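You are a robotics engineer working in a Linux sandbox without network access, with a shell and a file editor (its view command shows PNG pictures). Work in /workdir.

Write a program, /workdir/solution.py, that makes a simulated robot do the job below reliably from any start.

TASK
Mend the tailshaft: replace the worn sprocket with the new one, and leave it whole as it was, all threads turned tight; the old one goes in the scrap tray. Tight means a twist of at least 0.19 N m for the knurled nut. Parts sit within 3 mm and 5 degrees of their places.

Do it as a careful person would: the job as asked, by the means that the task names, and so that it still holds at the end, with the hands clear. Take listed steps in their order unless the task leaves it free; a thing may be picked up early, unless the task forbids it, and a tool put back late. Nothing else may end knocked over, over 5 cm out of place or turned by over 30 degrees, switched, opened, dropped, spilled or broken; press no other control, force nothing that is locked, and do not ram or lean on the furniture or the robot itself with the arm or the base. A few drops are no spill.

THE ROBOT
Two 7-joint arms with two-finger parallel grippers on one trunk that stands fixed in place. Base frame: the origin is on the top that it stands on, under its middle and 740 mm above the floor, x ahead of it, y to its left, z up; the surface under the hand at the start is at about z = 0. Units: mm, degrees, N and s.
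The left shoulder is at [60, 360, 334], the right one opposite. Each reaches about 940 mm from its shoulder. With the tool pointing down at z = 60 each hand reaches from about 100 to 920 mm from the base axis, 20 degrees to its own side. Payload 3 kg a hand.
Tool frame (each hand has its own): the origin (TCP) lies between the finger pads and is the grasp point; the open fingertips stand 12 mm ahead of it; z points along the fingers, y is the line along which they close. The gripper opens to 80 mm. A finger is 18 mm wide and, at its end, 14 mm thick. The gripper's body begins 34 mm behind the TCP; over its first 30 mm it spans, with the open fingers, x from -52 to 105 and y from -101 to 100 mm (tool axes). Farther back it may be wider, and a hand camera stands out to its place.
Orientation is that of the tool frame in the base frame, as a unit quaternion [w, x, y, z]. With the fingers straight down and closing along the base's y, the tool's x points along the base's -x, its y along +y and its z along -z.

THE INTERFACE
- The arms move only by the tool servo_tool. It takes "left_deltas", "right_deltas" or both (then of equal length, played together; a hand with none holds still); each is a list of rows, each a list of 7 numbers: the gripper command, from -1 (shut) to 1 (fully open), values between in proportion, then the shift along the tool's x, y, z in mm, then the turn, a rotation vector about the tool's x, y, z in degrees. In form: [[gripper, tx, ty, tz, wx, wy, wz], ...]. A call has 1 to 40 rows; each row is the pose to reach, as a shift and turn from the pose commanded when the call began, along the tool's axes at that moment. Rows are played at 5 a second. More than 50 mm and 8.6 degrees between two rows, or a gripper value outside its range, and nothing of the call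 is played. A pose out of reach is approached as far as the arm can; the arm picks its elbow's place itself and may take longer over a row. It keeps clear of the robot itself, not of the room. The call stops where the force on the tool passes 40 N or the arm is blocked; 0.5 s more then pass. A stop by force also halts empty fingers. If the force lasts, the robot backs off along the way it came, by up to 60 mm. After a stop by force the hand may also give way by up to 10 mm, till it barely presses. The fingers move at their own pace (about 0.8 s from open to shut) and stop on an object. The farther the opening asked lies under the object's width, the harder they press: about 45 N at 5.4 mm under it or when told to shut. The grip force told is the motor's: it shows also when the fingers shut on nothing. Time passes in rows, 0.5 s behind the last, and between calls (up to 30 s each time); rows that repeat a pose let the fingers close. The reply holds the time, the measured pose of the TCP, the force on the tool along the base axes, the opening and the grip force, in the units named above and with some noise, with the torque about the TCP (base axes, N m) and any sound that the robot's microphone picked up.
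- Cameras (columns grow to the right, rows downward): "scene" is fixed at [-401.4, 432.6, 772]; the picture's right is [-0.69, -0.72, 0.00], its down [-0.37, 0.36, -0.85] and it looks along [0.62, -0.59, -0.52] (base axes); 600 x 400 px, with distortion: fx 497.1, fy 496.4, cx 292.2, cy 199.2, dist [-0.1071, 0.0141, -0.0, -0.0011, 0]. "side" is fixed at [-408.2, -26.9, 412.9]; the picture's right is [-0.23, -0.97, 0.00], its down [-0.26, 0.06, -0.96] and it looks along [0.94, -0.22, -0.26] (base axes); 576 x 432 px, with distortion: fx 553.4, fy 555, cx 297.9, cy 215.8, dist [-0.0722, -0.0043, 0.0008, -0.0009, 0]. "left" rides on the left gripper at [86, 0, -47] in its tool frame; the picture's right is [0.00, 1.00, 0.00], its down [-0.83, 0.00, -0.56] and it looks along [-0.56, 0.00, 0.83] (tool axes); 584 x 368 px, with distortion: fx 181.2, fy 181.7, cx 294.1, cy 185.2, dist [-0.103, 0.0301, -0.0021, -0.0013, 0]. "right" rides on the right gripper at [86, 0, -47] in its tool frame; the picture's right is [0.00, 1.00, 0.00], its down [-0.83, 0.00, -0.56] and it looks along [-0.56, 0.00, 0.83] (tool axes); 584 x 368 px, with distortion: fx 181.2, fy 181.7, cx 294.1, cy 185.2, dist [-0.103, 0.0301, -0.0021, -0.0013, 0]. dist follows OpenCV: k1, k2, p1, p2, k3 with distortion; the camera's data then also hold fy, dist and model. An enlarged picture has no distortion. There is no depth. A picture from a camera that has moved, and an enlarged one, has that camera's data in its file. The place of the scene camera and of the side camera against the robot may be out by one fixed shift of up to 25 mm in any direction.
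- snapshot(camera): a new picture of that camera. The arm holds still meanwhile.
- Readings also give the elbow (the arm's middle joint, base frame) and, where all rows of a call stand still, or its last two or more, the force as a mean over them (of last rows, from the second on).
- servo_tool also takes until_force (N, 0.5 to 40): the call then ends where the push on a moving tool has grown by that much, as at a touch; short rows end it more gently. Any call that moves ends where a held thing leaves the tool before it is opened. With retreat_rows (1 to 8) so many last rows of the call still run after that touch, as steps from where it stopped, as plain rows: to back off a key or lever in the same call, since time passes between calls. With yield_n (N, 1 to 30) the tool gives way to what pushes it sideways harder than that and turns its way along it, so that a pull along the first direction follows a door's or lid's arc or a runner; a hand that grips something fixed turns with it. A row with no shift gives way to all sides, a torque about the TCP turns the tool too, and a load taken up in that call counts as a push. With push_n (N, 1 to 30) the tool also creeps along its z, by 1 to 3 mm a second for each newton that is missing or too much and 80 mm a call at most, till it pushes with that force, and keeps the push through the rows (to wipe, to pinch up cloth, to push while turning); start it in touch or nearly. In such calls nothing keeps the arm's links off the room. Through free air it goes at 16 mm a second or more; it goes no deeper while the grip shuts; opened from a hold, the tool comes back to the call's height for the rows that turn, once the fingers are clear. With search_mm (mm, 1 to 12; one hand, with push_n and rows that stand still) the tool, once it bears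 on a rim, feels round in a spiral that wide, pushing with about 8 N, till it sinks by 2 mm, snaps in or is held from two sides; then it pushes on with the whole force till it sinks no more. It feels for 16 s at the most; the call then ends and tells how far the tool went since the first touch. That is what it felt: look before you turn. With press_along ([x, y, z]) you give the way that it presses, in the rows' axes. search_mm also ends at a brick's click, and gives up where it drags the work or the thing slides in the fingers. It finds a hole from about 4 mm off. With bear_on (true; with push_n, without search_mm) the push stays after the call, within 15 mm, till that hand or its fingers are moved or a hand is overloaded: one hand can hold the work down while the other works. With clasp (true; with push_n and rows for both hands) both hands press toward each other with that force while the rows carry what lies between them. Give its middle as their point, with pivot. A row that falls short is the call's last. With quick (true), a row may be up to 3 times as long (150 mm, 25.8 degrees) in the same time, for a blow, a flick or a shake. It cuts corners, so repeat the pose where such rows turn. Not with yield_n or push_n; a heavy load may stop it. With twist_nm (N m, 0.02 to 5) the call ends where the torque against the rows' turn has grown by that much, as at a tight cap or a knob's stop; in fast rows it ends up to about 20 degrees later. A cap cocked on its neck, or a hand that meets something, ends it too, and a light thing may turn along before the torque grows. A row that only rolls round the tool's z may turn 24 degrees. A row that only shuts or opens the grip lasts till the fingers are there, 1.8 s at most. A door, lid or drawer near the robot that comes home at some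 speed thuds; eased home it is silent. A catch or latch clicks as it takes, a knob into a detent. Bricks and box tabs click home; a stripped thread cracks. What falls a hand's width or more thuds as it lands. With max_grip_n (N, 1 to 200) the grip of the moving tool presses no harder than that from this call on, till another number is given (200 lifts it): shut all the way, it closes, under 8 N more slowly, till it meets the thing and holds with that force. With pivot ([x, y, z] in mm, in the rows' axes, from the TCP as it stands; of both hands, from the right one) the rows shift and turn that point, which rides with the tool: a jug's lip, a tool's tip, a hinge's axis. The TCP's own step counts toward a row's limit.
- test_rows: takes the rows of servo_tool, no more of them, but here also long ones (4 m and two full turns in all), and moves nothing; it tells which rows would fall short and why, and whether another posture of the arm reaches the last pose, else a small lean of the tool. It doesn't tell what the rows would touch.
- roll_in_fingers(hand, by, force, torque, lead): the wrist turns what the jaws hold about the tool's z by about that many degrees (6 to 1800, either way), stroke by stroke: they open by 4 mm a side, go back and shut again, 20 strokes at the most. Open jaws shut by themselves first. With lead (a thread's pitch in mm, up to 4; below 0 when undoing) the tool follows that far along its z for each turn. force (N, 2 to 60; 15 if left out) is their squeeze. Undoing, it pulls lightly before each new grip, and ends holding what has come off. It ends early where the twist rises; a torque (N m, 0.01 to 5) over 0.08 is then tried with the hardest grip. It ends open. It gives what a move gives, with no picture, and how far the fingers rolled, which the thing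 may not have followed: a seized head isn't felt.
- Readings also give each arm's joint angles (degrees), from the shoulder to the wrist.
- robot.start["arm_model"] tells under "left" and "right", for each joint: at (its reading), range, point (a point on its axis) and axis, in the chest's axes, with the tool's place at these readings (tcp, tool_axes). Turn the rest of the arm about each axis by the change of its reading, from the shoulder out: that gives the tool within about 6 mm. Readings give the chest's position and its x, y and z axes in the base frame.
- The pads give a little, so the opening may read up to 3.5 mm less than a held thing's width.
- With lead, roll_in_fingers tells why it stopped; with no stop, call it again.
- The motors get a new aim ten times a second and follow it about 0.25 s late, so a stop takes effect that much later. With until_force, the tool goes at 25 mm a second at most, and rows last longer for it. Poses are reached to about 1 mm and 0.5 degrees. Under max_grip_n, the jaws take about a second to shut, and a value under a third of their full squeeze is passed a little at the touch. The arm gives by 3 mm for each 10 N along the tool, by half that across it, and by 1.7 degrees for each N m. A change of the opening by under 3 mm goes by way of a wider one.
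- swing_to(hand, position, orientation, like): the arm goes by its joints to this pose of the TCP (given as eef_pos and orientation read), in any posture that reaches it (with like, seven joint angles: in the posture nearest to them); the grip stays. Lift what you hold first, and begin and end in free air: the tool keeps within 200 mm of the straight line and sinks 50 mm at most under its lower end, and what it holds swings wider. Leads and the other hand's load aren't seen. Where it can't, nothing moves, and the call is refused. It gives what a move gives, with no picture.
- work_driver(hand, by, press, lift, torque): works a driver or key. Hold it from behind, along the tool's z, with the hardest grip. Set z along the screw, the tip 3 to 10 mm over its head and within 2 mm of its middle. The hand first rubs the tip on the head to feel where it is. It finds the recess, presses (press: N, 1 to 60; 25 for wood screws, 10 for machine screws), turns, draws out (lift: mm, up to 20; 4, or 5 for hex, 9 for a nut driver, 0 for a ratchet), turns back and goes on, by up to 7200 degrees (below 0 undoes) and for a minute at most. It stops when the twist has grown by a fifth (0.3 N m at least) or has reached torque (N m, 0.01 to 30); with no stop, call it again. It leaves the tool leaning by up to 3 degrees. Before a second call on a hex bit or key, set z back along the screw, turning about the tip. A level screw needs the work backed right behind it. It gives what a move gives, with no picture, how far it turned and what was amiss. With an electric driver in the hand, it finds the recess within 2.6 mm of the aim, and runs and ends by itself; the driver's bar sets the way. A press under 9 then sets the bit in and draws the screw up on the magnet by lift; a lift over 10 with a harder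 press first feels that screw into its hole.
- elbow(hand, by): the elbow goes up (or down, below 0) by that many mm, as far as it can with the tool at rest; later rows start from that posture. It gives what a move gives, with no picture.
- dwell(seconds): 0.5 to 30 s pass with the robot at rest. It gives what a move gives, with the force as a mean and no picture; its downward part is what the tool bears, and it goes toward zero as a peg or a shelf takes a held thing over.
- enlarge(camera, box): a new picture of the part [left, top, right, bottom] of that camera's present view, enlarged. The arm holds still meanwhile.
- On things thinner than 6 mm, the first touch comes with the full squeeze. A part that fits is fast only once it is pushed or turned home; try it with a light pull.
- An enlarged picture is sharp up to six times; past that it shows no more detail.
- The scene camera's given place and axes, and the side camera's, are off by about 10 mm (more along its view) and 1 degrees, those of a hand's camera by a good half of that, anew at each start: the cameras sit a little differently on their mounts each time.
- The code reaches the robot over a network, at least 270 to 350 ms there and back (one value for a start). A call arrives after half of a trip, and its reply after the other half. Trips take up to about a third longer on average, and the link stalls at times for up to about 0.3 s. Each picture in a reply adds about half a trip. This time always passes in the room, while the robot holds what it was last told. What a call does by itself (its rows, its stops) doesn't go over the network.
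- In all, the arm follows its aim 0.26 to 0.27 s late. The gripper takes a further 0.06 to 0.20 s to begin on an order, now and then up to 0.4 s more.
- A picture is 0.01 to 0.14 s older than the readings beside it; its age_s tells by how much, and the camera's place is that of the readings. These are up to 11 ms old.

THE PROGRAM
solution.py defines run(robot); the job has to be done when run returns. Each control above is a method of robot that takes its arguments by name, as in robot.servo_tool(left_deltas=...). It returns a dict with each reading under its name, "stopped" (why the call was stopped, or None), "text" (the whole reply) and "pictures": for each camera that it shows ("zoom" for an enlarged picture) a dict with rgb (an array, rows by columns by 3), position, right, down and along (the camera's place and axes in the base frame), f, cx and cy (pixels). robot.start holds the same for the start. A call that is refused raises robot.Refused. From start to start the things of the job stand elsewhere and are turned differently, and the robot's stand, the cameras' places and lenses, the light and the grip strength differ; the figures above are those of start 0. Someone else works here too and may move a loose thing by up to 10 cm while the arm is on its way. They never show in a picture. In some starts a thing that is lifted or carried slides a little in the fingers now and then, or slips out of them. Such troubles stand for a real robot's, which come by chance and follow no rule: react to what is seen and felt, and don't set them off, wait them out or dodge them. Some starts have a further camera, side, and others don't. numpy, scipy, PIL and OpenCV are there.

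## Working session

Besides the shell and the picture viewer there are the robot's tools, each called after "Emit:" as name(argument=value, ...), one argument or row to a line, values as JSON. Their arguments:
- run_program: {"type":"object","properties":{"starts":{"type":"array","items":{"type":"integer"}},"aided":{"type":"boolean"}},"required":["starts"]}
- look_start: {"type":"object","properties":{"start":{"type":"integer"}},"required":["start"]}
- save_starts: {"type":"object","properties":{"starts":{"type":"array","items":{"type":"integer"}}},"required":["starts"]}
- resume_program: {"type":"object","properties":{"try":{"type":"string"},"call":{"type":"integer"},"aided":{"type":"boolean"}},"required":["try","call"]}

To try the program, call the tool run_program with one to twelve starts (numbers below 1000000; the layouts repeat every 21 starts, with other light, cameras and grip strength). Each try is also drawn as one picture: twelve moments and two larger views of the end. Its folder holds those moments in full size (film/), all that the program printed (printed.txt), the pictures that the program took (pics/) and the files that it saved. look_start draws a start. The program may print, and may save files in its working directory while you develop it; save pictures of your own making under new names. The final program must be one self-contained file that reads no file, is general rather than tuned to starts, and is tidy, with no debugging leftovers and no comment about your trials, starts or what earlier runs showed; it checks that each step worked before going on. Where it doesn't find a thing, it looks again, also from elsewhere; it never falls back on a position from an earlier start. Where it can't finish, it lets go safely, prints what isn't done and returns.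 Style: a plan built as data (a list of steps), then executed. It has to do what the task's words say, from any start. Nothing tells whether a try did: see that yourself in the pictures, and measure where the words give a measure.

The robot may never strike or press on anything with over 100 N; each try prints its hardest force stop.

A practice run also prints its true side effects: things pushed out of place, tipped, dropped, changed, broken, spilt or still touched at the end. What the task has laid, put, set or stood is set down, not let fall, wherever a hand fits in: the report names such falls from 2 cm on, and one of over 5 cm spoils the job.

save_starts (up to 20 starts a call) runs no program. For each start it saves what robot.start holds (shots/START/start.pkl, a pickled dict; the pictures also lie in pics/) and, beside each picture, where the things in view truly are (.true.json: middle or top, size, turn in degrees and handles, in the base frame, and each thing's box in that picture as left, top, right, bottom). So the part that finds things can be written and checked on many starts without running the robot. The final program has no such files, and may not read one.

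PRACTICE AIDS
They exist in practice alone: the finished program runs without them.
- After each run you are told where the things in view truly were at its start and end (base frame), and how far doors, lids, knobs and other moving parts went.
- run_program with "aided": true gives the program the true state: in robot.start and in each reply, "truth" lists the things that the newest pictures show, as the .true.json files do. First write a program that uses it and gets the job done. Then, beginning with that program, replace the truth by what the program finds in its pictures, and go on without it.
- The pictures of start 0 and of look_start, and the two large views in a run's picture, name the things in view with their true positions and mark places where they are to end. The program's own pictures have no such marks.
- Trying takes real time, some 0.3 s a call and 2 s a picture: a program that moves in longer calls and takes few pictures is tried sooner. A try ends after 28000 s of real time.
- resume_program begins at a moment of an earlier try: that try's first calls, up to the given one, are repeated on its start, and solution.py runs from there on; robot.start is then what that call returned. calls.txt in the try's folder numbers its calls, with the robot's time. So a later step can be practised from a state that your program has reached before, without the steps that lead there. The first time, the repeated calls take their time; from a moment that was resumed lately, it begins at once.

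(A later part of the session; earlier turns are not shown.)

```bash
cd /workdir && ls && wc -l src/*.py && grep -n "effort" src/*.py
```

```text
build.sh
built.py
data
dev
grid.py
mk.sh
mont.py
pics
runs
shots
solution.py
src
start0
sub.py
tools_list.py
viz
   70 src/10_head.py
   93 src/15_parts.py
  151 src/20_arm.py
  206 src/30_room.py
  202 src/40_plan.py
   98 src/50_motion.py
  247 src/60_vision.py
  270 src/70_worker.py
  464 src/80_job.py
 1801 total
src/40_plan.py:81:        effort = (0.06 * np.abs(q - self.arms.joints(hand)).max(-1)
src/40_plan.py:83:        first = np.nan_to_num(self.posture_cost(hand, q) + effort, nan=np.inf, posinf=np.inf)
src/40_plan.py:90:        cost = self.posture_cost(hand, path).max(1) + effort[i, j] + crowding[i]
src/40_plan.py:123:        effort = 0.25 * np.abs(q - self.arms.joints(hand)).max(-1)
src/40_plan.py:124:        self.rest[hand] = q[np.argmax(np.minimum(apart, 330) + 4 * np.minimum(gap, 30) - effort)]
```

```bash
cd /workdir && cat src/10_head.py src/15_parts.py src/20_arm.py src/30_room.py
```

```text
"""Mend the tailshaft: strip the shaft, scrap the worn sprocket, fit the new one, rebuild and tighten.

Units are mm, degrees, N and s. A tool pose is (x, y, z, azimuth, tilt): the hand's camera lies
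toward the azimuth, and the fingers lean that way by the tilt. Leaning by 45 degrees lets the
tall shaft pass between the gripper's body and its camera.
"""
from collections import namedtuple
from contextlib import suppress
from functools import cached_property
from itertools import islice

import cv2
import numpy as np
from scipy import ndimage, optimize, spatial
from scipy.spatial.transform import Rotation

UP = np.array([0.0, 0.0, 1.0])
HANDS = ("left", "right")


class Trouble(Exception):
    """A step did not work; the message says what was seen or felt."""


class Refusal(Trouble):
    """The robot would not carry out a call."""


class Lost(Trouble):
    """A thing is nowhere to be seen."""


def wrap(angle, period=360.0):
    return (np.asarray(angle) + period / 2) % period - period / 2


def heading(angle):
    a = np.radians(angle)
    return np.stack([np.cos(a), np.sin(a)], -1)


def bearing_of(vector):
    vector = np.asarray(vector)
    return np.degrees(np.arctan2(vector[..., 1], vector[..., 0]))


def to_local(xy, place):
    """Plane points in the frame of place = (x, y, yaw)."""
    c, s = heading(place[2])
    dx, dy = xy[..., 0] - place[0], xy[..., 1] - place[1]
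    return c * dx + s * dy, c * dy - s * dx


def from_local(points, place):
    """Points (..., 3) of a thing that stands at place = (x, y, yaw), in the base frame."""
    place = np.asarray(place, float)
    a = np.radians(place[..., 2:3])
    x, y, z = np.moveaxis(np.asarray(points, float), -1, 0)
    px = place[..., 0:1] + np.cos(a) * x - np.sin(a) * y
    py = place[..., 1:2] + np.sin(a) * x + np.cos(a) * y
    return np.stack([px, py, z + 0 * px], -1)


def placed(points, place):
    """The same for place = (x, y, z, yaw)."""
    return from_local(points, place[..., [0, 1, 3]]) + place[..., None, 2:3] * UP


def other(hand):
    return "left" if hand == "right" else "right"


# ---------------------------------------------------------------- the parts

# bore: its radius, or half its side where it is square. seat: height of the part's underside on the shaft.
Part = namedtuple("Part", "radius height bore square seat")
NUT, COLLAR, BEARING, SLEEVE = "knurled nut", "thrust collar", "shaft bearing", "spacer sleeve"
DISC, WORN, NEW = "guide disc", "worn sprocket", "new sprocket"
TRAY, SHAFT, BENCH, LEAFLET = "scrap tray", "tailshaft", "bench", "leaflet"
PARTS = {
    NUT: Part(17.6, 15.3, 6.7, False, 114.5),
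    COLLAR: Part(13.0, 8.0, 7.7, False, 106.0),
    BEARING: Part(17.5, 12.0, 8.1, False, 94.0),
    SLEEVE: Part(14.0, 16.0, 7.7, False, 78.0),
    DISC: Part(28.0, 12.0, 9.3, True, 66.0),
    WORN: Part(35.0, 28.0, 9.3, True, 38.0),
    NEW: Part(35.0, 28.0, 9.3, True, 38.0),
}
UPRIGHT, UPSIDE_DOWN, ON_EDGE = "upright", "upside down", "on edge"  # only the nut's two faces differ
# The shaft is square up to its shoulder, round up to its step, and threaded above that.
PLATE_TOP, SHOULDER, STEP, SHAFT_TOP, THREAD_START, PITCH = 10.0, 75.5, 112.0, 130.0, 124.7, 1.75
HUB_RADIUS, TEETH_TOP, TOOTH_ANGLE = 20.7, 20.0, 30.0
BOSS_RADIUS, BOSS_HEIGHT = 11.0, 5.0  # under the nut
TRAY_HALF, TRAY_RIM, TRAY_FLOOR = (75.0, 60.0), 30.0, 4.0
LEAFLET_HALF, LEAFLET_SECTION = 210.0, np.array([[-96.5, 0], [38, 265], [96.5, 0]])  # a tent of card

# tips: how far the fingers' lowest corner stays over the part's underside.
# period: the jaws meet the part alike after a turn of so many degrees.
# landing: the same hold with the hand leaning the other way, to tip the part over as it is set down.
Grasp = namedtuple("Grasp", "tilt tips width period fits_shaft landing", defaults=[None])
LOWEST_TIPS = 1.6


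def snag_of(name):
    """The height of a part's underside where it may catch on its way down the shaft."""
    return THREAD_START if name == NUT else SHOULDER if PARTS[name].square else STEP


def finger_drop(tilt):
    """How far the fingers' lowest corner is under the TCP."""
    return heading(abs(tilt)) @ [12, 9]


def tipping_grasp(half_length, half_height, width, period, tilt, landing_tilt):
    grasp = Grasp(tilt, max(LOWEST_TIPS, half_height - finger_drop(tilt)), width, period, False)
    (ahead, _, up), (c, s) = grip_offset(grasp), heading(tilt - landing_tilt)
    tips = (ahead + half_length) * s - up * c - finger_drop(landing_tilt)
    return grasp._replace(landing=grasp._replace(tilt=landing_tilt, tips=max(LOWEST_TIPS, tips)))


def grasps_of(name, lie=UPRIGHT):
    """The ways to hold a part, the best first. One that cannot be tipped over where it lies is moved as it is."""
    part = PARTS[name]
    width = 2 * part.radius
    if lie == UPSIDE_DOWN:
        return ([tipping_grasp(part.radius, part.height / 2, width, 5, 47, -30)]
                + [grasp._replace(fits_shaft=False) for grasp in grasps_of(name)])
    if lie == ON_EDGE:
        return [tipping_grasp(part.height / 2, part.radius, width, period, tilt, landing) for period, tilt, landing in
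                ((360, 30, -22), (360, 45, -22), (180, 30, -22), (180, 45, -22), (180, 15, -30), (180, 0, -30))]
    if name in (WORN, NEW):
        return ([Grasp(45, 6.5, width, TOOTH_ANGLE, True)]
                + [Grasp(tilt, TEETH_TOP + 1.2, 2 * HUB_RADIUS, 3, False) for tilt in (0, 20, 35, 45, 55, -15, -28)])
    fitting = {NUT: [0], SLEEVE: [45], DISC: [45]}.get(name, [0, 45])
    tilts = fitting + [tilt for tilt in (0, 45, 25, -22) if tilt not in fitting]
    return [Grasp(tilt, LOWEST_TIPS, width, 5, tilt in fitting) for tilt in tilts]


def opening_for(grasp):
    return min(80.0, grasp.width + 16)


def grip_offset(grasp):
    """The middle of the part's underside from the TCP: toward the azimuth, to its left, up."""
    c, s = heading(abs(grasp.tilt))
    return np.array([max(0.0, 12.5 * s - 9 * c), 0.0, -grasp.tips - finger_drop(grasp.tilt)])


def holding_poses(place, azimuths, tilt, offset):
    """The tool poses (n, 5) that have a part so held at place = (x, y, z, yaw)."""
    azimuths = np.atleast_1d(azimuths).astype(float)
    turns = np.stack([0 * azimuths, 0 * azimuths, azimuths], -1)
    position = place[:3] - from_local(offset[None], turns)[:, 0]
    return np.column_stack([position, azimuths, np.full_like(azimuths, tilt)])


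def part_balls(name, tilt, offset):
    """Balls over a held part, in the tool frame."""
    part = PARTS[name]
    size = min(part.height / 2 + 2, part.radius)
    ring = (part.radius - size + 2) * heading(np.arange(0, 360, 45))
    centres = np.column_stack([ring, np.full(8, part.height / 2)]) + offset
    return np.column_stack([centres @ tool_axes([0, 0, 0, 0, tilt]), np.full(8, size)])


# ---------------------------------------------------------------- the arms

BASE = {"left": np.array([60.0, 360.0, 1.0]), "right": np.array([60.0, -360.0, 1.0])}
SIGN = {"left": np.array([-1.0, 1, -1, 1, -1, 1, -1]), "right": np.ones(7)}
Q_MIN = np.array([-164.0, -99, -164, 6, -164, -33, -209])
Q_MAX = np.array([164.0, 99, 164, 174, 164, 179, 119])
# With all joints at zero an arm stands straight up; its joints turn about z and y in turn.
JOINT_POINT = np.array([[0, 0, 333], [0, 0, 333], [0, 0, 333], [82.5, 0, 649],
                        [0, 0, 1033], [0, 0, 1033], [-88, 0, 1033]])
JOINT_AXIS = np.array([[0.0, j % 2, 1 - j % 2] for j in range(7)])
TCP_AT_ZERO = np.array([-88.0, 0.0, 1240.0])
# Balls that cover the right arm in that posture: link, x, y, z, radius. The left arm is its mirror image.
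# The last five are the hand, roughly.
ARM_BALLS = np.array([
    [0, 0, 0, 170, 62], [0, 0, -20, 245, 60], [0, 0, -72, 333, 58], [0, 0, -25, 333, 58],
    [1, 0, 72, 333, 58], [1, 0, 25, 333, 58], [1, 0, 20, 425, 60], [1, 0, 0, 500, 58],
    [2, 10, 0, 565, 58], [2, 82, 58, 649, 55], [2, 55, 30, 620, 55],
    [3, 82, -58, 649, 55], [3, 40, -25, 690, 55], [3, 0, 0, 745, 56],
    [4, 0, 0, 805, 56], [4, 0, 45, 855, 45], [4, 0, 78, 905, 33], [4, 0, 90, 960, 33],
    [4, 0, 82, 1033, 49], [4, 0, 35, 1033, 49],
    [5, 0, 0, 1033, 50], [5, -45, 0, 1025, 48], [5, -88, 0, 995, 48], [5, -88, 0, 1045, 48],
    [6, -88, 0, 1100, 46], [6, -88, 65, 1118, 26], [6, -88, -65, 1118, 26],
    [6, -88, 0, 1180, 42], [6, -88, 66, 1180, 40], [6, -88, -66, 1180, 40], [6, -88, 0, 1230, 35],
    [6, 4, 0, 1185, 22]], float)
BALL_LINK = ARM_BALLS[:, 0].astype(int)
ARM_RADII = ARM_BALLS[:, 4]
INNER, OUTER, FREE_LINKS = slice(0, 9), slice(18, None), slice(8, -5)
# Balls over the gripper's body, its block and its camera, in the tool frame: x, y, z, radius.
HAND_BALLS = np.array(
    [[x, y, -42, 9] for x in (-12, 12) for y in np.linspace(-93, 93, 9)]
    + [[0, y, -75, 25] for y in np.linspace(-78, 78, 5)]
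    + [[-46, y, z, 9] for y in (-10, 10) for z in (-40, -66)]
    + [[92, 0, -55, 21], [65, 0, -76, 9], [42, 0, -88, 9]], float)
CAMERA_AT = np.array([86.0, 0, -47])


def finger_balls(width):
    return np.array([[0, s * (width / 2 + y), z, r] for s in (-1, 1)
                     for y, z, r in ((6, 3, 9), (10, -12, 9), (18, -27, 10))], float)


def tool_axes(pose):
    """Rotation matrices (..., 3, 3) of poses (..., 5)."""
    pose = np.asarray(pose, float)
    a, t = np.radians(pose[..., 3]), np.radians(pose[..., 4])
    ca, sa, ct, st = np.cos(a), np.sin(a), np.cos(t), np.sin(t)
    rows = [[ct * ca, sa, st * ca], [ct * sa, -ca, st * sa], [st, 0 * st, -ct]]
    return np.stack([np.stack(r, -1) for r in rows], -2)


def pose_from(position, axes):
    azimuth = np.degrees(np.arctan2(axes[0, 1], -axes[1, 1]))
    return np.array([*position, azimuth, np.degrees(np.arctan2(axes[2, 0], -axes[2, 2]))])


def turned(frame, joint, angle):
    """frame (..., 3, 3) turned by angle (radians) about that joint's own axis."""
    i, j = (2, 0) if joint % 2 else (0, 1)
    c, s = np.cos(angle)[..., None], np.sin(angle)[..., None]
    out = frame.copy()
    out[..., i] = c * frame[..., i] + s * frame[..., j]
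    out[..., j] = c * frame[..., j] - s * frame[..., i]
    return out


def link_frames(hand, q):
    """Axes (..., 7, 3, 3) and joint points (..., 7, 3) of the links for joint angles (..., 7)."""
    q = np.radians(np.asarray(q) * SIGN[hand])
    frame = np.broadcast_to(np.eye(3), q.shape[:-1] + (3, 3))
    point, last, frames, points = BASE[hand], np.zeros(3), [], []
    for j in range(7):
        point = point + frame @ (JOINT_POINT[j] - last)
        frame, last = turned(frame, j, q[..., j]), JOINT_POINT[j]
        frames.append(frame)
        points.append(point)
    return np.stack(frames, -3), np.stack(points, -2)


def tool_place(frames, points):
    axes = frames[..., 6, :, :]
    return points[..., 6, :] + axes @ (TCP_AT_ZERO - JOINT_POINT[6]), axes


def arm_centres(hand, q):
    frames, points = link_frames(hand, q)
    offsets = (ARM_BALLS[:, 1:4] - JOINT_POINT[BALL_LINK]) * [1, SIGN[hand][0], 1]
    return points[..., BALL_LINK, :] + np.einsum("...kab,kb->...ka", frames[..., BALL_LINK, :, :], offsets)


def tool_centres(position, axes, balls):
    return position[..., None, :] + balls[:, :3] @ np.swapaxes(axes, -1, -2)


def follow(hand, q, positions, goals):
    """Joint angles (n, m, 7) along tool places (n, m), by least joint motion as the robot does it.

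    NaN from where a path cannot be followed.
    """
    path, lost = [], np.zeros(len(q), bool)
    for k in range(positions.shape[1]):
        for _ in range(3):
            frames, points = link_frames(hand, q)
            position, axes = tool_place(frames, points)
            twist = 0.5 * np.cross(axes, goals[:, k], axis=1).sum(2)
            error = np.concatenate([(positions[:, k] - position) / 1000, twist], 1)
            spin = np.einsum("njab,jb->nja", frames, JOINT_AXIS) * SIGN[hand][:, None]
            columns = np.concatenate([np.cross(spin, position[:, None] - points) / 1000, spin], 2)
            gram = np.swapaxes(columns, 1, 2) @ columns + 2e-5 * np.eye(6)
            step = np.degrees(columns @ np.linalg.solve(gram, error[..., None]))[..., 0]
            q = q + step * np.minimum(1, 15 / (np.abs(step).max(1, keepdims=True) + 1e-9))
        lost |= np.abs(step).max(1) > 1
        path.append(np.where(lost[:, None], np.nan, q))
    return np.stack(path, 1)


def joint_room(q):
    """Degrees left to the nearest joint limit; NaN counts as none."""
    return np.nan_to_num(np.minimum(q - Q_MIN, Q_MAX - q).min(-1), nan=-99.0)


def postures(hand, poses):
    """All postures (n, m, 7) that reach poses (n, 5), over the last joint's range; NaN where none."""
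    upper, fore = np.hypot(82.5, 316), np.hypot(82.5, 384)
    q7 = np.radians(np.arange(Q_MIN[6] + 6, Q_MAX[6] - 5, 3.0)) * SIGN[hand][6] + np.zeros((len(poses), 1))
    frame6 = turned(np.broadcast_to(tool_axes(poses)[:, None], q7.shape + (3, 3)), 6, -q7)
    reach = poses[:, None, :3] - frame6 @ (TCP_AT_ZERO - JOINT_POINT[5]) - BASE[hand] - JOINT_POINT[0]
    span = np.linalg.norm(reach, axis=-1)
    u, found = reach / span[..., None], []
    with np.errstate(invalid="ignore", divide="ignore"):
        q4 = (np.arctan2(82.5, 316) + np.arctan2(82.5, 384)
              + np.arccos((span ** 2 - upper ** 2 - fore ** 2) / (2 * upper * fore)))
        lean = q4 - np.arctan2(82.5 - 82.5 * np.cos(q4) + 384 * np.sin(q4),
                               316 + 82.5 * np.sin(q4) + 384 * np.cos(q4))
        along = (u * frame6[..., 1]).sum(-1)
        across = frame6[..., 1] - along[..., None] * u
        size = np.linalg.norm(across, axis=-1)
        across, c = across / size[..., None], -along / (np.tan(lean) * size)
        for swivel in (1, -1):
            e = c[..., None] * across + swivel * np.sqrt(1 - c * c)[..., None] * np.cross(u, across)
            forearm, hinge = np.cos(lean)[..., None] * u + np.sin(lean)[..., None] * e, np.cross(u, e)
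            frame4 = np.stack([np.cross(hinge, forearm), hinge, forearm], -1)
            frame3, m = turned(frame4, 3, -q4), np.swapaxes(frame4, -1, -2) @ frame6
            q5, q6 = np.arctan2(-m[..., 0, 1], m[..., 1, 1]), np.arctan2(-m[..., 2, 0], m[..., 2, 2])
            for s in (1, -1):
                found.append(np.stack([np.arctan2(s * frame3[..., 1, 2], s * frame3[..., 0, 2]),
                                       s * np.arccos(np.clip(frame3[..., 2, 2], -1, 1)),
                                       np.arctan2(s * frame3[..., 2, 1], -s * frame3[..., 2, 0]),
                                       q4, q5, q6, q7], -1))
    return np.degrees(np.concatenate(found, 1)) * SIGN[hand]


# ---------------------------------------------------------------- the room

CELL = 5.0
GRID = np.stack(np.meshgrid(np.arange(-700, 1100, CELL), np.arange(-1100, 1100, CELL), indexing="ij"), -1)
TALL = 280.0  # taken as the height of whatever hides a large piece of the bench
# Upright solids: x, y, yaw, half length, half width, rounding, top.
ARM_FEET = np.array([[18, 360, 0, 64, 45, 50, 40], [18, -360, 0, 64, 45, 50, 40],
                     [22, 360, 0, 38, 14, 68, 145], [22, -360, 0, 38, 14, 68, 145]], float)
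TRUNK = np.vstack([[0, 0, 0, 0, 0, 51, 44], [0, 0, 0, 27, 27, 8, 110], ARM_FEET])
MAST_PLATE, MAST_PLATE_HEIGHTS = np.array([[-19.0, 0, 0, 90, 21, 5, 110]]), (86.0, 110.0)  # it overhangs
POLE_FOOT, POLE_AXIS, POLE_RADIUS = np.array([27.0, 0, 0]), np.array([-0.196, 0, 0.9806]), 24.0
MAST_BALLS = np.array([[*(POLE_FOOT + POLE_AXIS * s), 32] for s in range(110, 900, 25)] + [[0, 0, 25, 58]]
                      + [[x, 0, 100, 35] for x in range(-110, 61, 28)])


def on_grid(field, points):
    cells = (points[..., :2] - GRID[0, 0]) / CELL
    flat = ndimage.map_coordinates(field, cells.reshape(-1, 2).T, order=1, mode="nearest")
    return flat.reshape(points.shape[:-1])


def distance_from(mask):
    """Signed distance (mm) of each cell from the cells of a mask."""
    outer, inner = (cv2.distanceTransform(m.astype(np.uint8), cv2.DIST_L2, 5) for m in (~mask, mask))
    return CELL * np.clip(np.where(mask, 0.5 - inner, outer - 0.5), -400, 400)


def hull_of(points):
    """The mask of the cells within the convex hull of the points."""
    mask = np.zeros(GRID.shape[:2], np.uint8)
    if len(points):
        cells = np.round((points - GRID[0, 0]) / CELL).astype(np.int32)[:, ::-1]
        cv2.fillConvexPoly(mask, cv2.convexHull(cells), 1)
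    return mask > 0


def beyond(first, second):
    """Signed distance from a corner, given the signed distances from its two sides."""
    return np.hypot(np.maximum(first, 0), np.maximum(second, 0)) + np.minimum(np.maximum(first, second), 0)


def beside_solids(points, solids):
    """Level distances (..., m) of points from upright solids."""
    c, s = heading(solids[:, 2]).T
    dx, dy = points[..., 0:1] - solids[:, 0], points[..., 1:2] - solids[:, 1]
    along, across = np.abs(c * dx + s * dy) - solids[:, 3], np.abs(c * dy - s * dx) - solids[:, 4]
    return beyond(along, across) - solids[:, 5]


def from_solids(points, solids):
    return beyond(beside_solids(points, solids), points[..., 2:3] - solids[:, 6]).min(-1)


def from_pole(points):
    offset = points - POLE_FOOT
    return np.linalg.norm(offset - (offset @ POLE_AXIS)[..., None] * POLE_AXIS, axis=-1) - POLE_RADIUS


def from_mast_plate(points):
    low, high = MAST_PLATE_HEIGHTS
    return beyond(beside_solids(points, MAST_PLATE)[..., 0], np.maximum(low - points[..., 2], points[..., 2] - high))


def from_leaflet(points, place):
    """Distance from the leaflet, a tent of card that stands at place = (x, y, yaw)."""
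    x, y = to_local(points, place)
    slopes = []
    for foot, ridge in zip(LEAFLET_SECTION, LEAFLET_SECTION[1:]):
        dy, dz = (ridge - foot) / np.linalg.norm(ridge - foot)
        slopes.append(dy * (points[..., 2] - foot[1]) - dz * (y - foot[0]))
    return beyond(np.abs(x) - LEAFLET_HALF, np.maximum.reduce(slopes + [points[..., 2] - LEAFLET_SECTION[1, 1]]))


def between_balls(centres, radii, others, other_radii):
    """The least gap (...) between two sets of balls."""
    square = ((centres ** 2).sum(-1)[..., None] + (others ** 2).sum(-1)[..., None, :]
              - 2 * centres @ np.swapaxes(others, -1, -2))
    return (np.sqrt(np.maximum(square, 0)) - radii[:, None] - other_radii).min((-1, -2))


class Room:
    """What is known of the surroundings. Gaps are in mm beyond the margins that must be kept."""

    def __init__(self, joints):
        self.places = {}  # name -> (x, y, z of the underside, yaw)
        self.lies = dict.fromkeys(PARTS, UPRIGHT)
        self.lost = set()  # things that may not be at those places
        self.taken = []  # spots on the bench where something was felt
        self.leaflet = None
        self.seen_low = np.zeros(GRID.shape[:2], bool)
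        ring = heading(np.arange(0, 360, 30))
        self.indoors = [BASE[hand][:2] + 250 * ring for hand in HANDS]
        for hand in HANDS:
            centres = arm_centres(hand, joints[hand])
            self.indoors.append((centres[:, None, :2] + ARM_RADII[:, None, None] * ring).reshape(-1, 2))
        self.under_robot = beside_solids(GRID, np.vstack([TRUNK, MAST_PLATE])).min(-1)
        self.add_view(self.seen_low)

    def add_view(self, low):
        """Take in the cells that a picture shows to hold nothing tall."""
        self.seen_low = self.seen_low | low
        hidden = ~self.seen_low & (self.under_robot > 30)
        if self.leaflet is not None:
            x, y = to_local(GRID, self.leaflet)
            hidden &= (np.abs(x) > LEAFLET_HALF + 30) | (y < LEAFLET_SECTION[0, 0] - 30) | (y > LEAFLET_SECTION[1, 0])
        core = distance_from(hidden) < -55
        self.from_tall = distance_from(hidden & (distance_from(core) < 85))
        patches, _ = ndimage.label(distance_from(self.seen_low) < -10)
        bench = GRID[(patches > 0) & (np.bincount(patches.ravel())[patches] > (120 / CELL) ** 2)]
        self.off_bench = distance_from(hull_of(bench))
        self.from_walls = distance_from(~hull_of(np.vstack(self.indoors + [bench])))

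    def vacant(self, name):
        """The cells of the bench that no other known thing takes up."""
        free = beside_solids(GRID, self.solids([name])).min(-1) > 5
        if self.leaflet is not None:
            free &= from_leaflet(np.dstack([GRID, 0 * GRID[..., 0]]), self.leaflet) > 0
        return free & (self.off_bench < 0)

    def set_shaft(self, middle, yaw):
        """Note where the shaft stands, whole and with the worn sprocket on it."""
        self.places[SHAFT] = np.array([*middle, 0, yaw])
        self.places.update({name: np.array([*middle, PARTS[name].seat, yaw]) for name in PARTS if name != NEW})

    def solids_of(self, name):
        x, y, z, yaw = self.places[name]
        if name == SHAFT:
            return [[x, y, 0, 0, 0, 9, SHAFT_TOP], [x, y, 0, 0, 0, 30, 38],
                    [x, y, yaw, 50, 38, 0, 12], [x, y, yaw, 76, 14, 0, 14]]
        if name == TRAY:
            a, b = TRAY_HALF
            sides = from_local([[a - 4, 0, 0], [4 - a, 0, 0], [0, b - 4, 0], [0, 4 - b, 0]], (x, y, yaw))
            return [[*side[:2], yaw, *half, 4, TRAY_RIM]
                    for side, half in zip(sides, [(0, b - 4)] * 2 + [(a - 4, 0)] * 2)]
        part = PARTS[name]
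        return [[x, y, 0, 0, 0, part.radius, z + (2 * part.radius if self.lies[name] == ON_EDGE else part.height)]]

    def solids(self, skip=()):
        return np.vstack([TRUNK] + [self.solids_of(name) for name in self.places if name not in skip])

    def at_shaft(self, place):
        return SHAFT in self.places and bool(np.hypot(*(place - self.places[SHAFT])[:2]) < 8)

    def on_shaft(self, name):
        return name in self.places and self.at_shaft(self.places[name])

    def in_tray(self, place):
        return bool((np.abs(to_local(place, self.places[TRAY][[0, 1, 3]])) < TRAY_HALF).all())

    def stack(self):
        """The shaft and the parts on it."""
        return [name for name in self.places if self.on_shaft(name)]

    def ball_gap(self, centres, radii, solids):
        tall = beyond(on_grid(self.from_tall, centres), centres[..., 2] - TALL) - 8
        nearest = np.minimum.reduce([tall, on_grid(self.from_walls, centres), from_pole(centres) - 4,
                                     from_mast_plate(centres) - 3, from_solids(centres, solids) - 3,
                                     from_solids(centres, ARM_FEET) - 26])
        if self.leaflet is not None:
            nearest = np.minimum(nearest, from_leaflet(centres, self.leaflet) - 9)
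        return (nearest - radii).min(-1)

    def tool_gap(self, position, axes, balls, skip=()):
        return self.ball_gap(tool_centres(position, axes, balls), balls[:, 3], self.solids(skip))

    def arm_gap(self, hand, q, other_joints):
        """The gap round an arm's links: to the room, to the other arm and to itself."""
        centres = arm_centres(hand, q)
        links, radii = centres[..., FREE_LINKS, :], ARM_RADII[FREE_LINKS] + 12
        solids = self.solids()
        others = arm_centres(other(hand), other_joints)
        return np.minimum.reduce([
            self.ball_gap(links, radii, solids[solids[:, 6] > 45]),
            (links[..., 2] - radii).min(-1) - 35,
            (from_pole(centres) - ARM_RADII).min(-1) - 25,
            between_balls(centres, ARM_RADII, others, ARM_RADII) - 30,
            between_balls(centres[..., OUTER, :], ARM_RADII[OUTER],
                          centres[..., INNER, :], ARM_RADII[INNER]) - 25])

    def whole_gap(self, hand, q, balls, other_joints):
        position, axes = tool_place(*link_frames(hand, q))
        over_bench = (tool_centres(position, axes, balls)[..., 2] - balls[:, 3]).min(-1) - 12
        return np.minimum.reduce([self.arm_gap(hand, q, other_joints), over_bench,
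                                  self.tool_gap(position, axes, balls)])

    def free_spots(self, name, hand):
        """Places on the bare bench and in a hand's reach for a part, the handiest first."""
        radius, spots = PARTS[name].radius, GRID[::4, ::4].reshape(-1, 2)
        spots = spots[np.abs(np.hypot(*(spots - BASE[hand][:2]).T) - 480) < 290]
        solids = np.vstack([self.solids([name]), MAST_PLATE, [*self.places[TRAY][[0, 1, 3]], *TRAY_HALF, 0, TRAY_RIM]]
                           + [[*spot, 0, 0, 0, 50, TRAY_RIM] for spot in self.taken])
        beside = beside_solids(spots, solids) - radius
        high = np.minimum(beside[:, solids[:, 6] > 45].min(1), on_grid(self.from_tall, spots) - radius)
        bare = np.minimum(beside.min(1), on_grid(distance_from(~self.seen_low), spots) - radius + 15)
        cost = (np.hypot(*(spots - self.places[SHAFT][:2]).T) + 2 * np.maximum(0, 130 - high)
                + 3 * np.maximum(0, 50 - bare) + 4 * np.maximum(0, 160 - beside_solids(spots, ARM_FEET).min(1))
                + 3 * np.maximum(0, on_grid(self.off_bench, spots) + 150))
        if name != NEW and NEW in self.places and not self.on_shaft(NEW):
            cost += np.maximum(0, 150 - np.hypot(*(spots - self.places[NEW][:2]).T))
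        chosen = []
        for spot in spots[np.argsort(cost)][(bare > 25)[np.argsort(cost)]]:
            if all(np.hypot(*(spot - earlier)) > 55 for earlier in chosen):
                chosen.append(spot)
                yield np.array([*spot, 0.0, 0.0])
```

```bash
cd /workdir && cat src/40_plan.py src/50_motion.py
```

```text
# ---------------------------------------------------------------- choosing postures and ways

# A working pose, and the posture from which the hand comes straight down to it by rise.
Stance = namedtuple("Stance", "cost hand pose rise joints")


def raised(pose, by):
    return np.asarray(pose, float) + np.multiply.outer(by, [0, 0, 1, 0, 0])


def tool_balls(width):
    return np.vstack([HAND_BALLS, finger_balls(width)])


def arched_way(start, end, height, ramp, bow, count):
    """So many evenly spaced poses after start, up to end, and the number of slow rows that they are worth.

    The way rises by height over its higher end, ramps over a share of its length, and bows to the left.
    """
    share = np.linspace(0, 1, 200)
    poses, top = start + np.outer(share, end - start), max(start[2], end[2]) + height
    poses[:, :2] += np.outer(bow * np.sin(np.pi * share), heading(bearing_of(end - start) + 90))
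    poses[:, 2] = np.minimum(np.interp(share, [0, ramp], [start[2], top]),
                             np.interp(share, [1 - ramp, 1], [top, end[2]]))
    rows = np.cumsum(np.linalg.norm(np.diff(poses, axis=0, prepend=[start]) / [22, 22, 22, 7, 7], axis=1))
    return np.column_stack([np.interp(np.linspace(0, rows[-1], count + 1)[1:], rows, c) for c in poses.T]), rows[-1]


def keeps_clear(gap, growth):
    """Whether the gaps (..., n) along a way are ample; away from a tight end they must widen, at growth a way."""
    widening = np.multiply.outer(growth, np.linspace(0, 1, gap.shape[-1]))
    needed = np.minimum(gap[..., :1] + widening, gap[..., -1:] + widening[..., ::-1])
    return (gap >= np.minimum(12, needed) - 3).all(-1)


def awkwardness(q, gap):
    """A cost for postures that are near a limit or near an obstacle; infinite where they won't do."""
    room = joint_room(q)
    cost = np.maximum(0, 22 - room) + 0.8 * np.maximum(0, 30 - gap)
    return np.where((room > 3) & (gap > 0), cost, np.inf)


class Planner:
    def __init__(self, room, arms):
        self.room, self.arms = room, arms
        self.rest = {}  # the posture in which each arm is out of the other's way
        self.refused = []  # stances that the robot could not take
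        self.random = np.random.default_rng(0)

    def other_joints(self, hand):
        return self.rest.get(other(hand), self.arms.joints(other(hand)))

    def posture_cost(self, hand, q):
        cost, sound = np.full(q.shape[:-1], np.inf), joint_room(q) > 3
        if sound.any():
            gap = self.room.arm_gap(hand, q[sound], self.other_joints(hand))
            cost[sound] = awkwardness(q[sound], gap)
        return cost

    def refusal_cost(self, hand, poses):
        cost = np.zeros(len(poses))
        for stance in self.refused:
            here = np.linalg.norm(poses[:, :3] - stance.pose[:3], axis=1) < 30
            turn = np.abs(wrap(poses[:, 3] - stance.pose[3])) + np.abs(poses[:, 4] - stance.pose[4])
            cost += here * (stance.hand == hand) * np.where(turn < 8, 1e6, np.maximum(0, 45 - turn))
        return np.where(cost < 1e6, cost, np.inf)

    def stances(self, hand, poses, rise, balls, skip=()):
        """A stance for each of the poses that has one, the best first."""
        line = raised(poses[:, None], np.linspace(0, rise, 2 + int(rise // 30)))
        gap = self.room.tool_gap(line[..., :3], tool_axes(line), balls, skip).min(1)
        crowding = np.where(gap > 0, 0.8 * np.maximum(0, 20 - gap), np.inf) + self.refusal_cost(hand, poses)
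        open_ways = np.nonzero(np.isfinite(crowding))[0]
        if not len(open_ways):
            return []
        open_ways = open_ways[::-(-len(open_ways) // 24)]
        line, crowding = line[open_ways], crowding[open_ways]
        q = postures(hand, line[:, 0])
        effort = (0.06 * np.abs(q - self.arms.joints(hand)).max(-1)
                  + 0.05 * np.abs(q[..., 2]) + 0.03 * np.abs(q[..., 4]))
        first = np.nan_to_num(self.posture_cost(hand, q) + effort, nan=np.inf, posinf=np.inf)
        order = np.argsort(first, axis=1)[:, [0, 4, 12]]
        i, k = np.nonzero(np.isfinite(np.take_along_axis(first, order, 1)))
        if not len(i):
            return []
        j = order[i, k]
        path = follow(hand, q[i, j], line[i, :, :3], tool_axes(line[i]))
        cost = self.posture_cost(hand, path).max(1) + effort[i, j] + crowding[i]
        best = {}
        for n in np.argsort(cost)[:np.isfinite(cost).sum()]:
            best.setdefault(i[n], Stance(cost[n], hand, line[i[n], 0], rise, path[n, -1]))
        return list(best.values())

    def roll(self, hand, position, rise):
        """The widest sweep of the upright hand about a point: a stance at its middle, and half its angle."""
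        poses = np.array([[*position, azimuth, 0] for azimuth in range(0, 360, 15)], float)
        balls, stack, turns = tool_balls(50), self.room.stack(), np.arange(0, 85, 6.0)
        found = self.stances(hand, poses, rise, balls, stack)
        if not found:
            return None, 0
        poses, q = np.array([s.pose for s in found]), np.array([s.joints for s in found])
        line = raised(poses[:, None], np.linspace(rise, 0, 3))
        q, worst = follow(hand, q, line[..., :3], tool_axes(line))[:, -1], 0
        for way in (1, -1):
            arc = poses[:, None] + np.multiply.outer(way * turns, [0, 0, 0, 1, 0])
            path = follow(hand, np.nan_to_num(q), arc[..., :3], tool_axes(arc))
            gap = self.room.tool_gap(arc[..., :3], tool_axes(arc), balls, stack)
            cost = np.where(gap > 2, self.posture_cost(hand, path), np.inf)
            worst = np.maximum(worst, np.maximum.accumulate(cost, 1))
        total = worst + 2500 / (turns + 0.1) + 0.3 * np.array([s.cost for s in found])[:, None]
        i, k = np.unravel_index(np.argmin(total), total.shape)
        return (found[i]._replace(cost=total[i, k]), turns[k]) if np.isfinite(total[i, k]) else (None, 0)

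    def choose_rest(self, hand, work):
        """A posture that keeps this arm far from the work points."""
        low, high = [-160, -25, -20, 25, -20, 20, -120], [160, 25, 20, 150, 20, 120, 60]
        q = self.random.uniform(low, high, (1500, 7))
        gap = self.room.whole_gap(hand, q, tool_balls(80), self.arms.joints(other(hand)))
        centres = arm_centres(hand, q)[:, 7:]
        apart = between_balls(centres, ARM_RADII[7:], work, np.zeros(len(work)))
        effort = 0.25 * np.abs(q - self.arms.joints(hand)).max(-1)
        self.rest[hand] = q[np.argmax(np.minimum(apart, 330) + 4 * np.minimum(gap, 30) - effort)]

    def level_way(self, stance, balls):
        """Rows by which a held part goes level and low to over a stance, near its posture; none if there is no way."""
        hand, q = stance.hand, self.arms.joints(stance.hand)
        start, end = self.arms.aimed(hand), raised(stance.pose, stance.rise)
        turn = wrap(end[3] - start[3])
        ends = [np.array([*end[:3], start[3] + each, end[4]]) for each in (turn, turn - 360 * np.sign(turn))]
        for height in (0, 50, 110):
            shapes = [(start, end, height, ramp, bow) for bow in (0, 50, -50, 110, -110)
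                      for ramp in (0.6, 0.3, 0.03) for end in ends]
            poses, rows = map(np.array, zip(*(arched_way(*shape, 50) for shape in shapes)))
            path = follow(hand, np.tile(q, (len(shapes), 1)), poses[..., :3], tool_axes(poses))
            good = (joint_room(path).min(1) > 2) & (np.abs(path[:, -1] - stance.joints)[:, 3:].max(1) < 45)
            for i in np.nonzero(good)[0]:
                gap = self.room.whole_gap(hand, np.vstack([q, path[i]]), balls, self.arms.joints(other(hand)))
                if keeps_clear(gap, 3 * rows[i]):
                    return arched_way(*shapes[i], 1 + int(rows[i]))[0]
        return []

    def swings_clear(self, hand, starts, ends, balls, count):
        """Which straight joint paths (n, 7) keep their distance, and the robot's rules for a swing."""
        share = np.linspace(0, 1, count)
        q = starts[:, None] + share[:, None] * (ends - starts)[:, None]
        gap = self.room.whole_gap(hand, q, balls, self.arms.joints(other(hand)))
        tool = tool_place(*link_frames(hand, q))[0]
        chord = tool[:, :1] + share[:, None] * (tool[:, -1:] - tool[:, :1])
        growth = np.minimum(0.15 * np.abs(ends - starts).max(1), np.linalg.norm(tool[:, -1] - tool[:, 0], axis=1))
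        return (keeps_clear(gap, growth) & (np.linalg.norm(tool - chord, axis=-1).max(1) < 170)
                & (tool[..., 2].min(1) > tool[:, [0, -1], 2].min(1) - 35))

    def straightened(self, hand, path, balls):
        """The few postures of a path by which it can be gone after its first; empty if it is not clear."""
        if len(path) == 1:
            return []
        for k in range(len(path) - 1, 0, -1):
            count = 4 + int(np.abs(path[k] - path[0]).max() / 1.5)
            if self.swings_clear(hand, path[0][None], path[k][None], balls, count)[0]:
                rest = self.straightened(hand, path[k:], balls)
                return [path[k]] + rest if rest or k == len(path) - 1 else []
        return []

    def branches(self, hand, tree, targets, reach, balls):
        """New paths that lead on from those of a tree, toward the targets."""
        tips = np.array([path[-1] for path in tree])
        distances = spatial.distance.cdist(targets, tips)
        nearest, distance = distances.argmin(1), distances.min(1)
        ends = tips[nearest] + (targets - tips[nearest]) * (reach / np.maximum(distance, reach))[:, None]
        good = (distance > 3) & (self.room.whole_gap(hand, ends, balls, self.arms.joints(other(hand))) > 8)
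        if good.any():
            good[good] = self.swings_clear(hand, tips[nearest[good]], ends[good], balls, 8)
        return [tree[i] + [end] for i, end in zip(nearest[good], ends[good])]

    def routes(self, hand, goal, balls):
        """Lists of postures that lead to the goal by straight joint paths: trees grow from both ends till they meet."""
        ends = np.array([self.arms.joints(hand), goal])
        yield from filter(None, [self.straightened(hand, list(ends), balls)])
        position, axes = tool_place(*link_frames(hand, ends))
        heights = np.multiply.outer(np.arange(40, 401, 40), UP)
        lifted = follow(hand, ends, position[:, None] + heights, np.repeat(axes[:, None], len(heights), 1))
        anchors = np.vstack([ends, lifted.reshape(-1, 7)])
        anchors, trees = anchors[joint_room(anchors) > 0], [[[end]] for end in ends]
        for spread, reach, thrift in [(12, 999, 1), (35, 999, 1)] + [(25, 40, 0.2), (80, 60, 0.2)] * 20:
            pairs = anchors[self.random.integers(len(anchors), size=(2, 120))]
            share = self.random.uniform(size=(120, 1))
            mixed = share * pairs[0] + (1 - share) * pairs[1] + self.random.normal(0, spread, (120, 7))
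            targets, old = np.vstack([anchors, np.clip(mixed, Q_MIN + 8, Q_MAX - 8)]), [len(tree) for tree in trees]
            for tree in trees:
                tree += self.branches(hand, tree, targets, reach, balls)
            out, home = (np.array([path[-1] for path in tree]) for tree in trees)
            between = spatial.distance.cdist(out, home)
            cost = between + 60 * (between > 0) + thrift * np.add.outer(
                np.linalg.norm(out - ends[0], axis=1), np.linalg.norm(home - goal, axis=1))
            cost[:old[0], :old[1]] = np.inf
            for some in np.split(np.argsort(cost, axis=None)[:240 if thrift == 1 else 80], [40]):
                i, j = np.unravel_index(some, cost.shape)
                clear = self.swings_clear(hand, out[i], home[j], balls, 8) if len(some) else []
                paths = [trees[0][a] + trees[1][b][::-1] for a, b in zip(i[clear], j[clear])][:6]
                yield from filter(None, (self.straightened(hand, path, balls) for path in paths))


# ---------------------------------------------------------------- talking to the robot

class Arms:
    """Sends moves, and keeps the newest readings and the pose that each hand was last told."""

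    def __init__(self, robot):
        self.robot, self.reply = robot, robot.start
        self.aim = {hand: self.place(hand) for hand in HANDS}
        self.opening = {hand: 80.0 for hand in HANDS}

    def call(self, method, **arguments):
        try:
            reply = getattr(self.robot, method)(**arguments)
        except self.robot.Refused as refusal:
            raise Refusal(f"{method} was refused ({refusal})") from None
        if "left_eef_pos" in reply:
            self.reply = reply
        return reply

    def joints(self, hand):
        return np.array(self.reply[f"{hand}_joint angles"], float)

    def width(self, hand):
        return self.reply[f"{hand}_gripper_width"]

    def place(self, hand):
        w, x, y, z = self.reply[f"{hand}_orientation"]
        return np.array(self.reply[f"{hand}_eef_pos"], float), Rotation.from_quat([x, y, z, w]).as_matrix()

    def pose(self, hand):
        return pose_from(*self.place(hand))

    def aimed(self, hand):
        return pose_from(*self.aim[hand])

    def rows(self, hand, positions, axes, openings=None):
        start, frame = self.aim[hand]
        openings = np.full(len(positions), self.opening[hand] if openings is None else openings)
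        turns = Rotation.from_matrix(frame.T @ axes).as_rotvec(degrees=True)
        rows = np.column_stack([np.clip(openings / 40 - 1, -1, 1), (positions - start) @ frame, turns])
        return {f"{hand}_deltas": rows.round(4).tolist()}

    def send(self, hand, positions, axes, openings=None, **options):
        """Go through the tool places; gives the reason if the hand did not get to the last one."""
        reply = self.call("servo_tool", **self.rows(hand, positions, axes, openings), **options)
        stop = reply["stopped"] or ("out of reach" if "out of reach" in reply["text"] else None)
        upright = max(np.ptp(positions[:, :2], axis=0).max(), 60 * np.ptp(axes, axis=0).max()) < 0.5
        self.aim[hand] = positions[-1], axes[-1]
        if openings is not None:
            self.opening[hand] = openings[-1]
        if stop and "on the row's line" in stop and upright:
            self.aim[hand] = np.append(positions[-1, :2], self.pose(hand)[2]), axes[-1]
        elif stop or "push_n" in options or "yield_n" in options:
            self.aim[hand] = self.place(hand)
        return stop

    def play(self, hand, poses, openings=None, **options):
        return self.send(hand, poses[:, :3], tool_axes(poses), openings, **options)

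    def stay(self, hand, count, **options):
        return self.send(hand, *(np.array([each] * count) for each in self.aim[hand]), **options)

    def upright_line(self, hand, z, step, gentle=0.0):
        """Tool places straight up or down to a height, in short steps over the last gentle mm."""
        position, axes = self.aim[hand]
        way = z - position[2]
        left = np.concatenate([np.arange(abs(way) - step, gentle, -step), np.arange(min(gentle, abs(way)), 0, -2), [0]])
        return position + np.outer(way - np.sign(way) * left, UP), np.array([axes] * len(left))

    def can_sink(self, hand, z):
        return "fall short" not in self.call("test_rows", **self.rows(hand, *self.upright_line(hand, z, 40)))["text"]

    def set_jaws(self, hand, opening):
        self.opening[hand] = float(min(opening, 80.0))
        self.stay(hand, 1)

    def twist(self, hand, angle, torque):
        """Turn the nut on by an angle, or till it is tight; gives the reason for a stop."""
        reply = self.call("roll_in_fingers", hand=hand, by=float(angle), force=25, lead=PITCH, torque=torque)
        self.aim[hand], self.opening[hand] = self.place(hand), self.width(hand)
        return reply["stopped"]

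    def swing(self, hand, joints, pose=None):
        """Go by the joints to a posture, in shorter legs if need be; pose is where exactly its tool is meant to be."""
        position, axes = tool_place(*link_frames(hand, joints)) if pose is None else (pose[:3], tool_axes(pose))
        x, y, z, w = Rotation.from_matrix(axes).as_quat().tolist()
        try:
            self.call("swing_to", hand=hand, position=position.tolist(), orientation=[w, x, y, z], like=joints.tolist())
        except Refusal:
            if np.abs(joints - self.joints(hand)).max() < 8:
                raise
            return self.swing(hand, (self.joints(hand) + joints) / 2) and self.swing(hand, joints, pose)
        arrived = not self.reply["stopped"] and np.linalg.norm(self.place(hand)[0] - position) < 5
        self.aim[hand] = (position, axes) if arrived else self.place(hand)
        found, meant = arm_centres(hand, np.array([self.joints(hand), joints]))[:, FREE_LINKS]
        return arrived and np.linalg.norm(found - meant, axis=1).max() < 40
```

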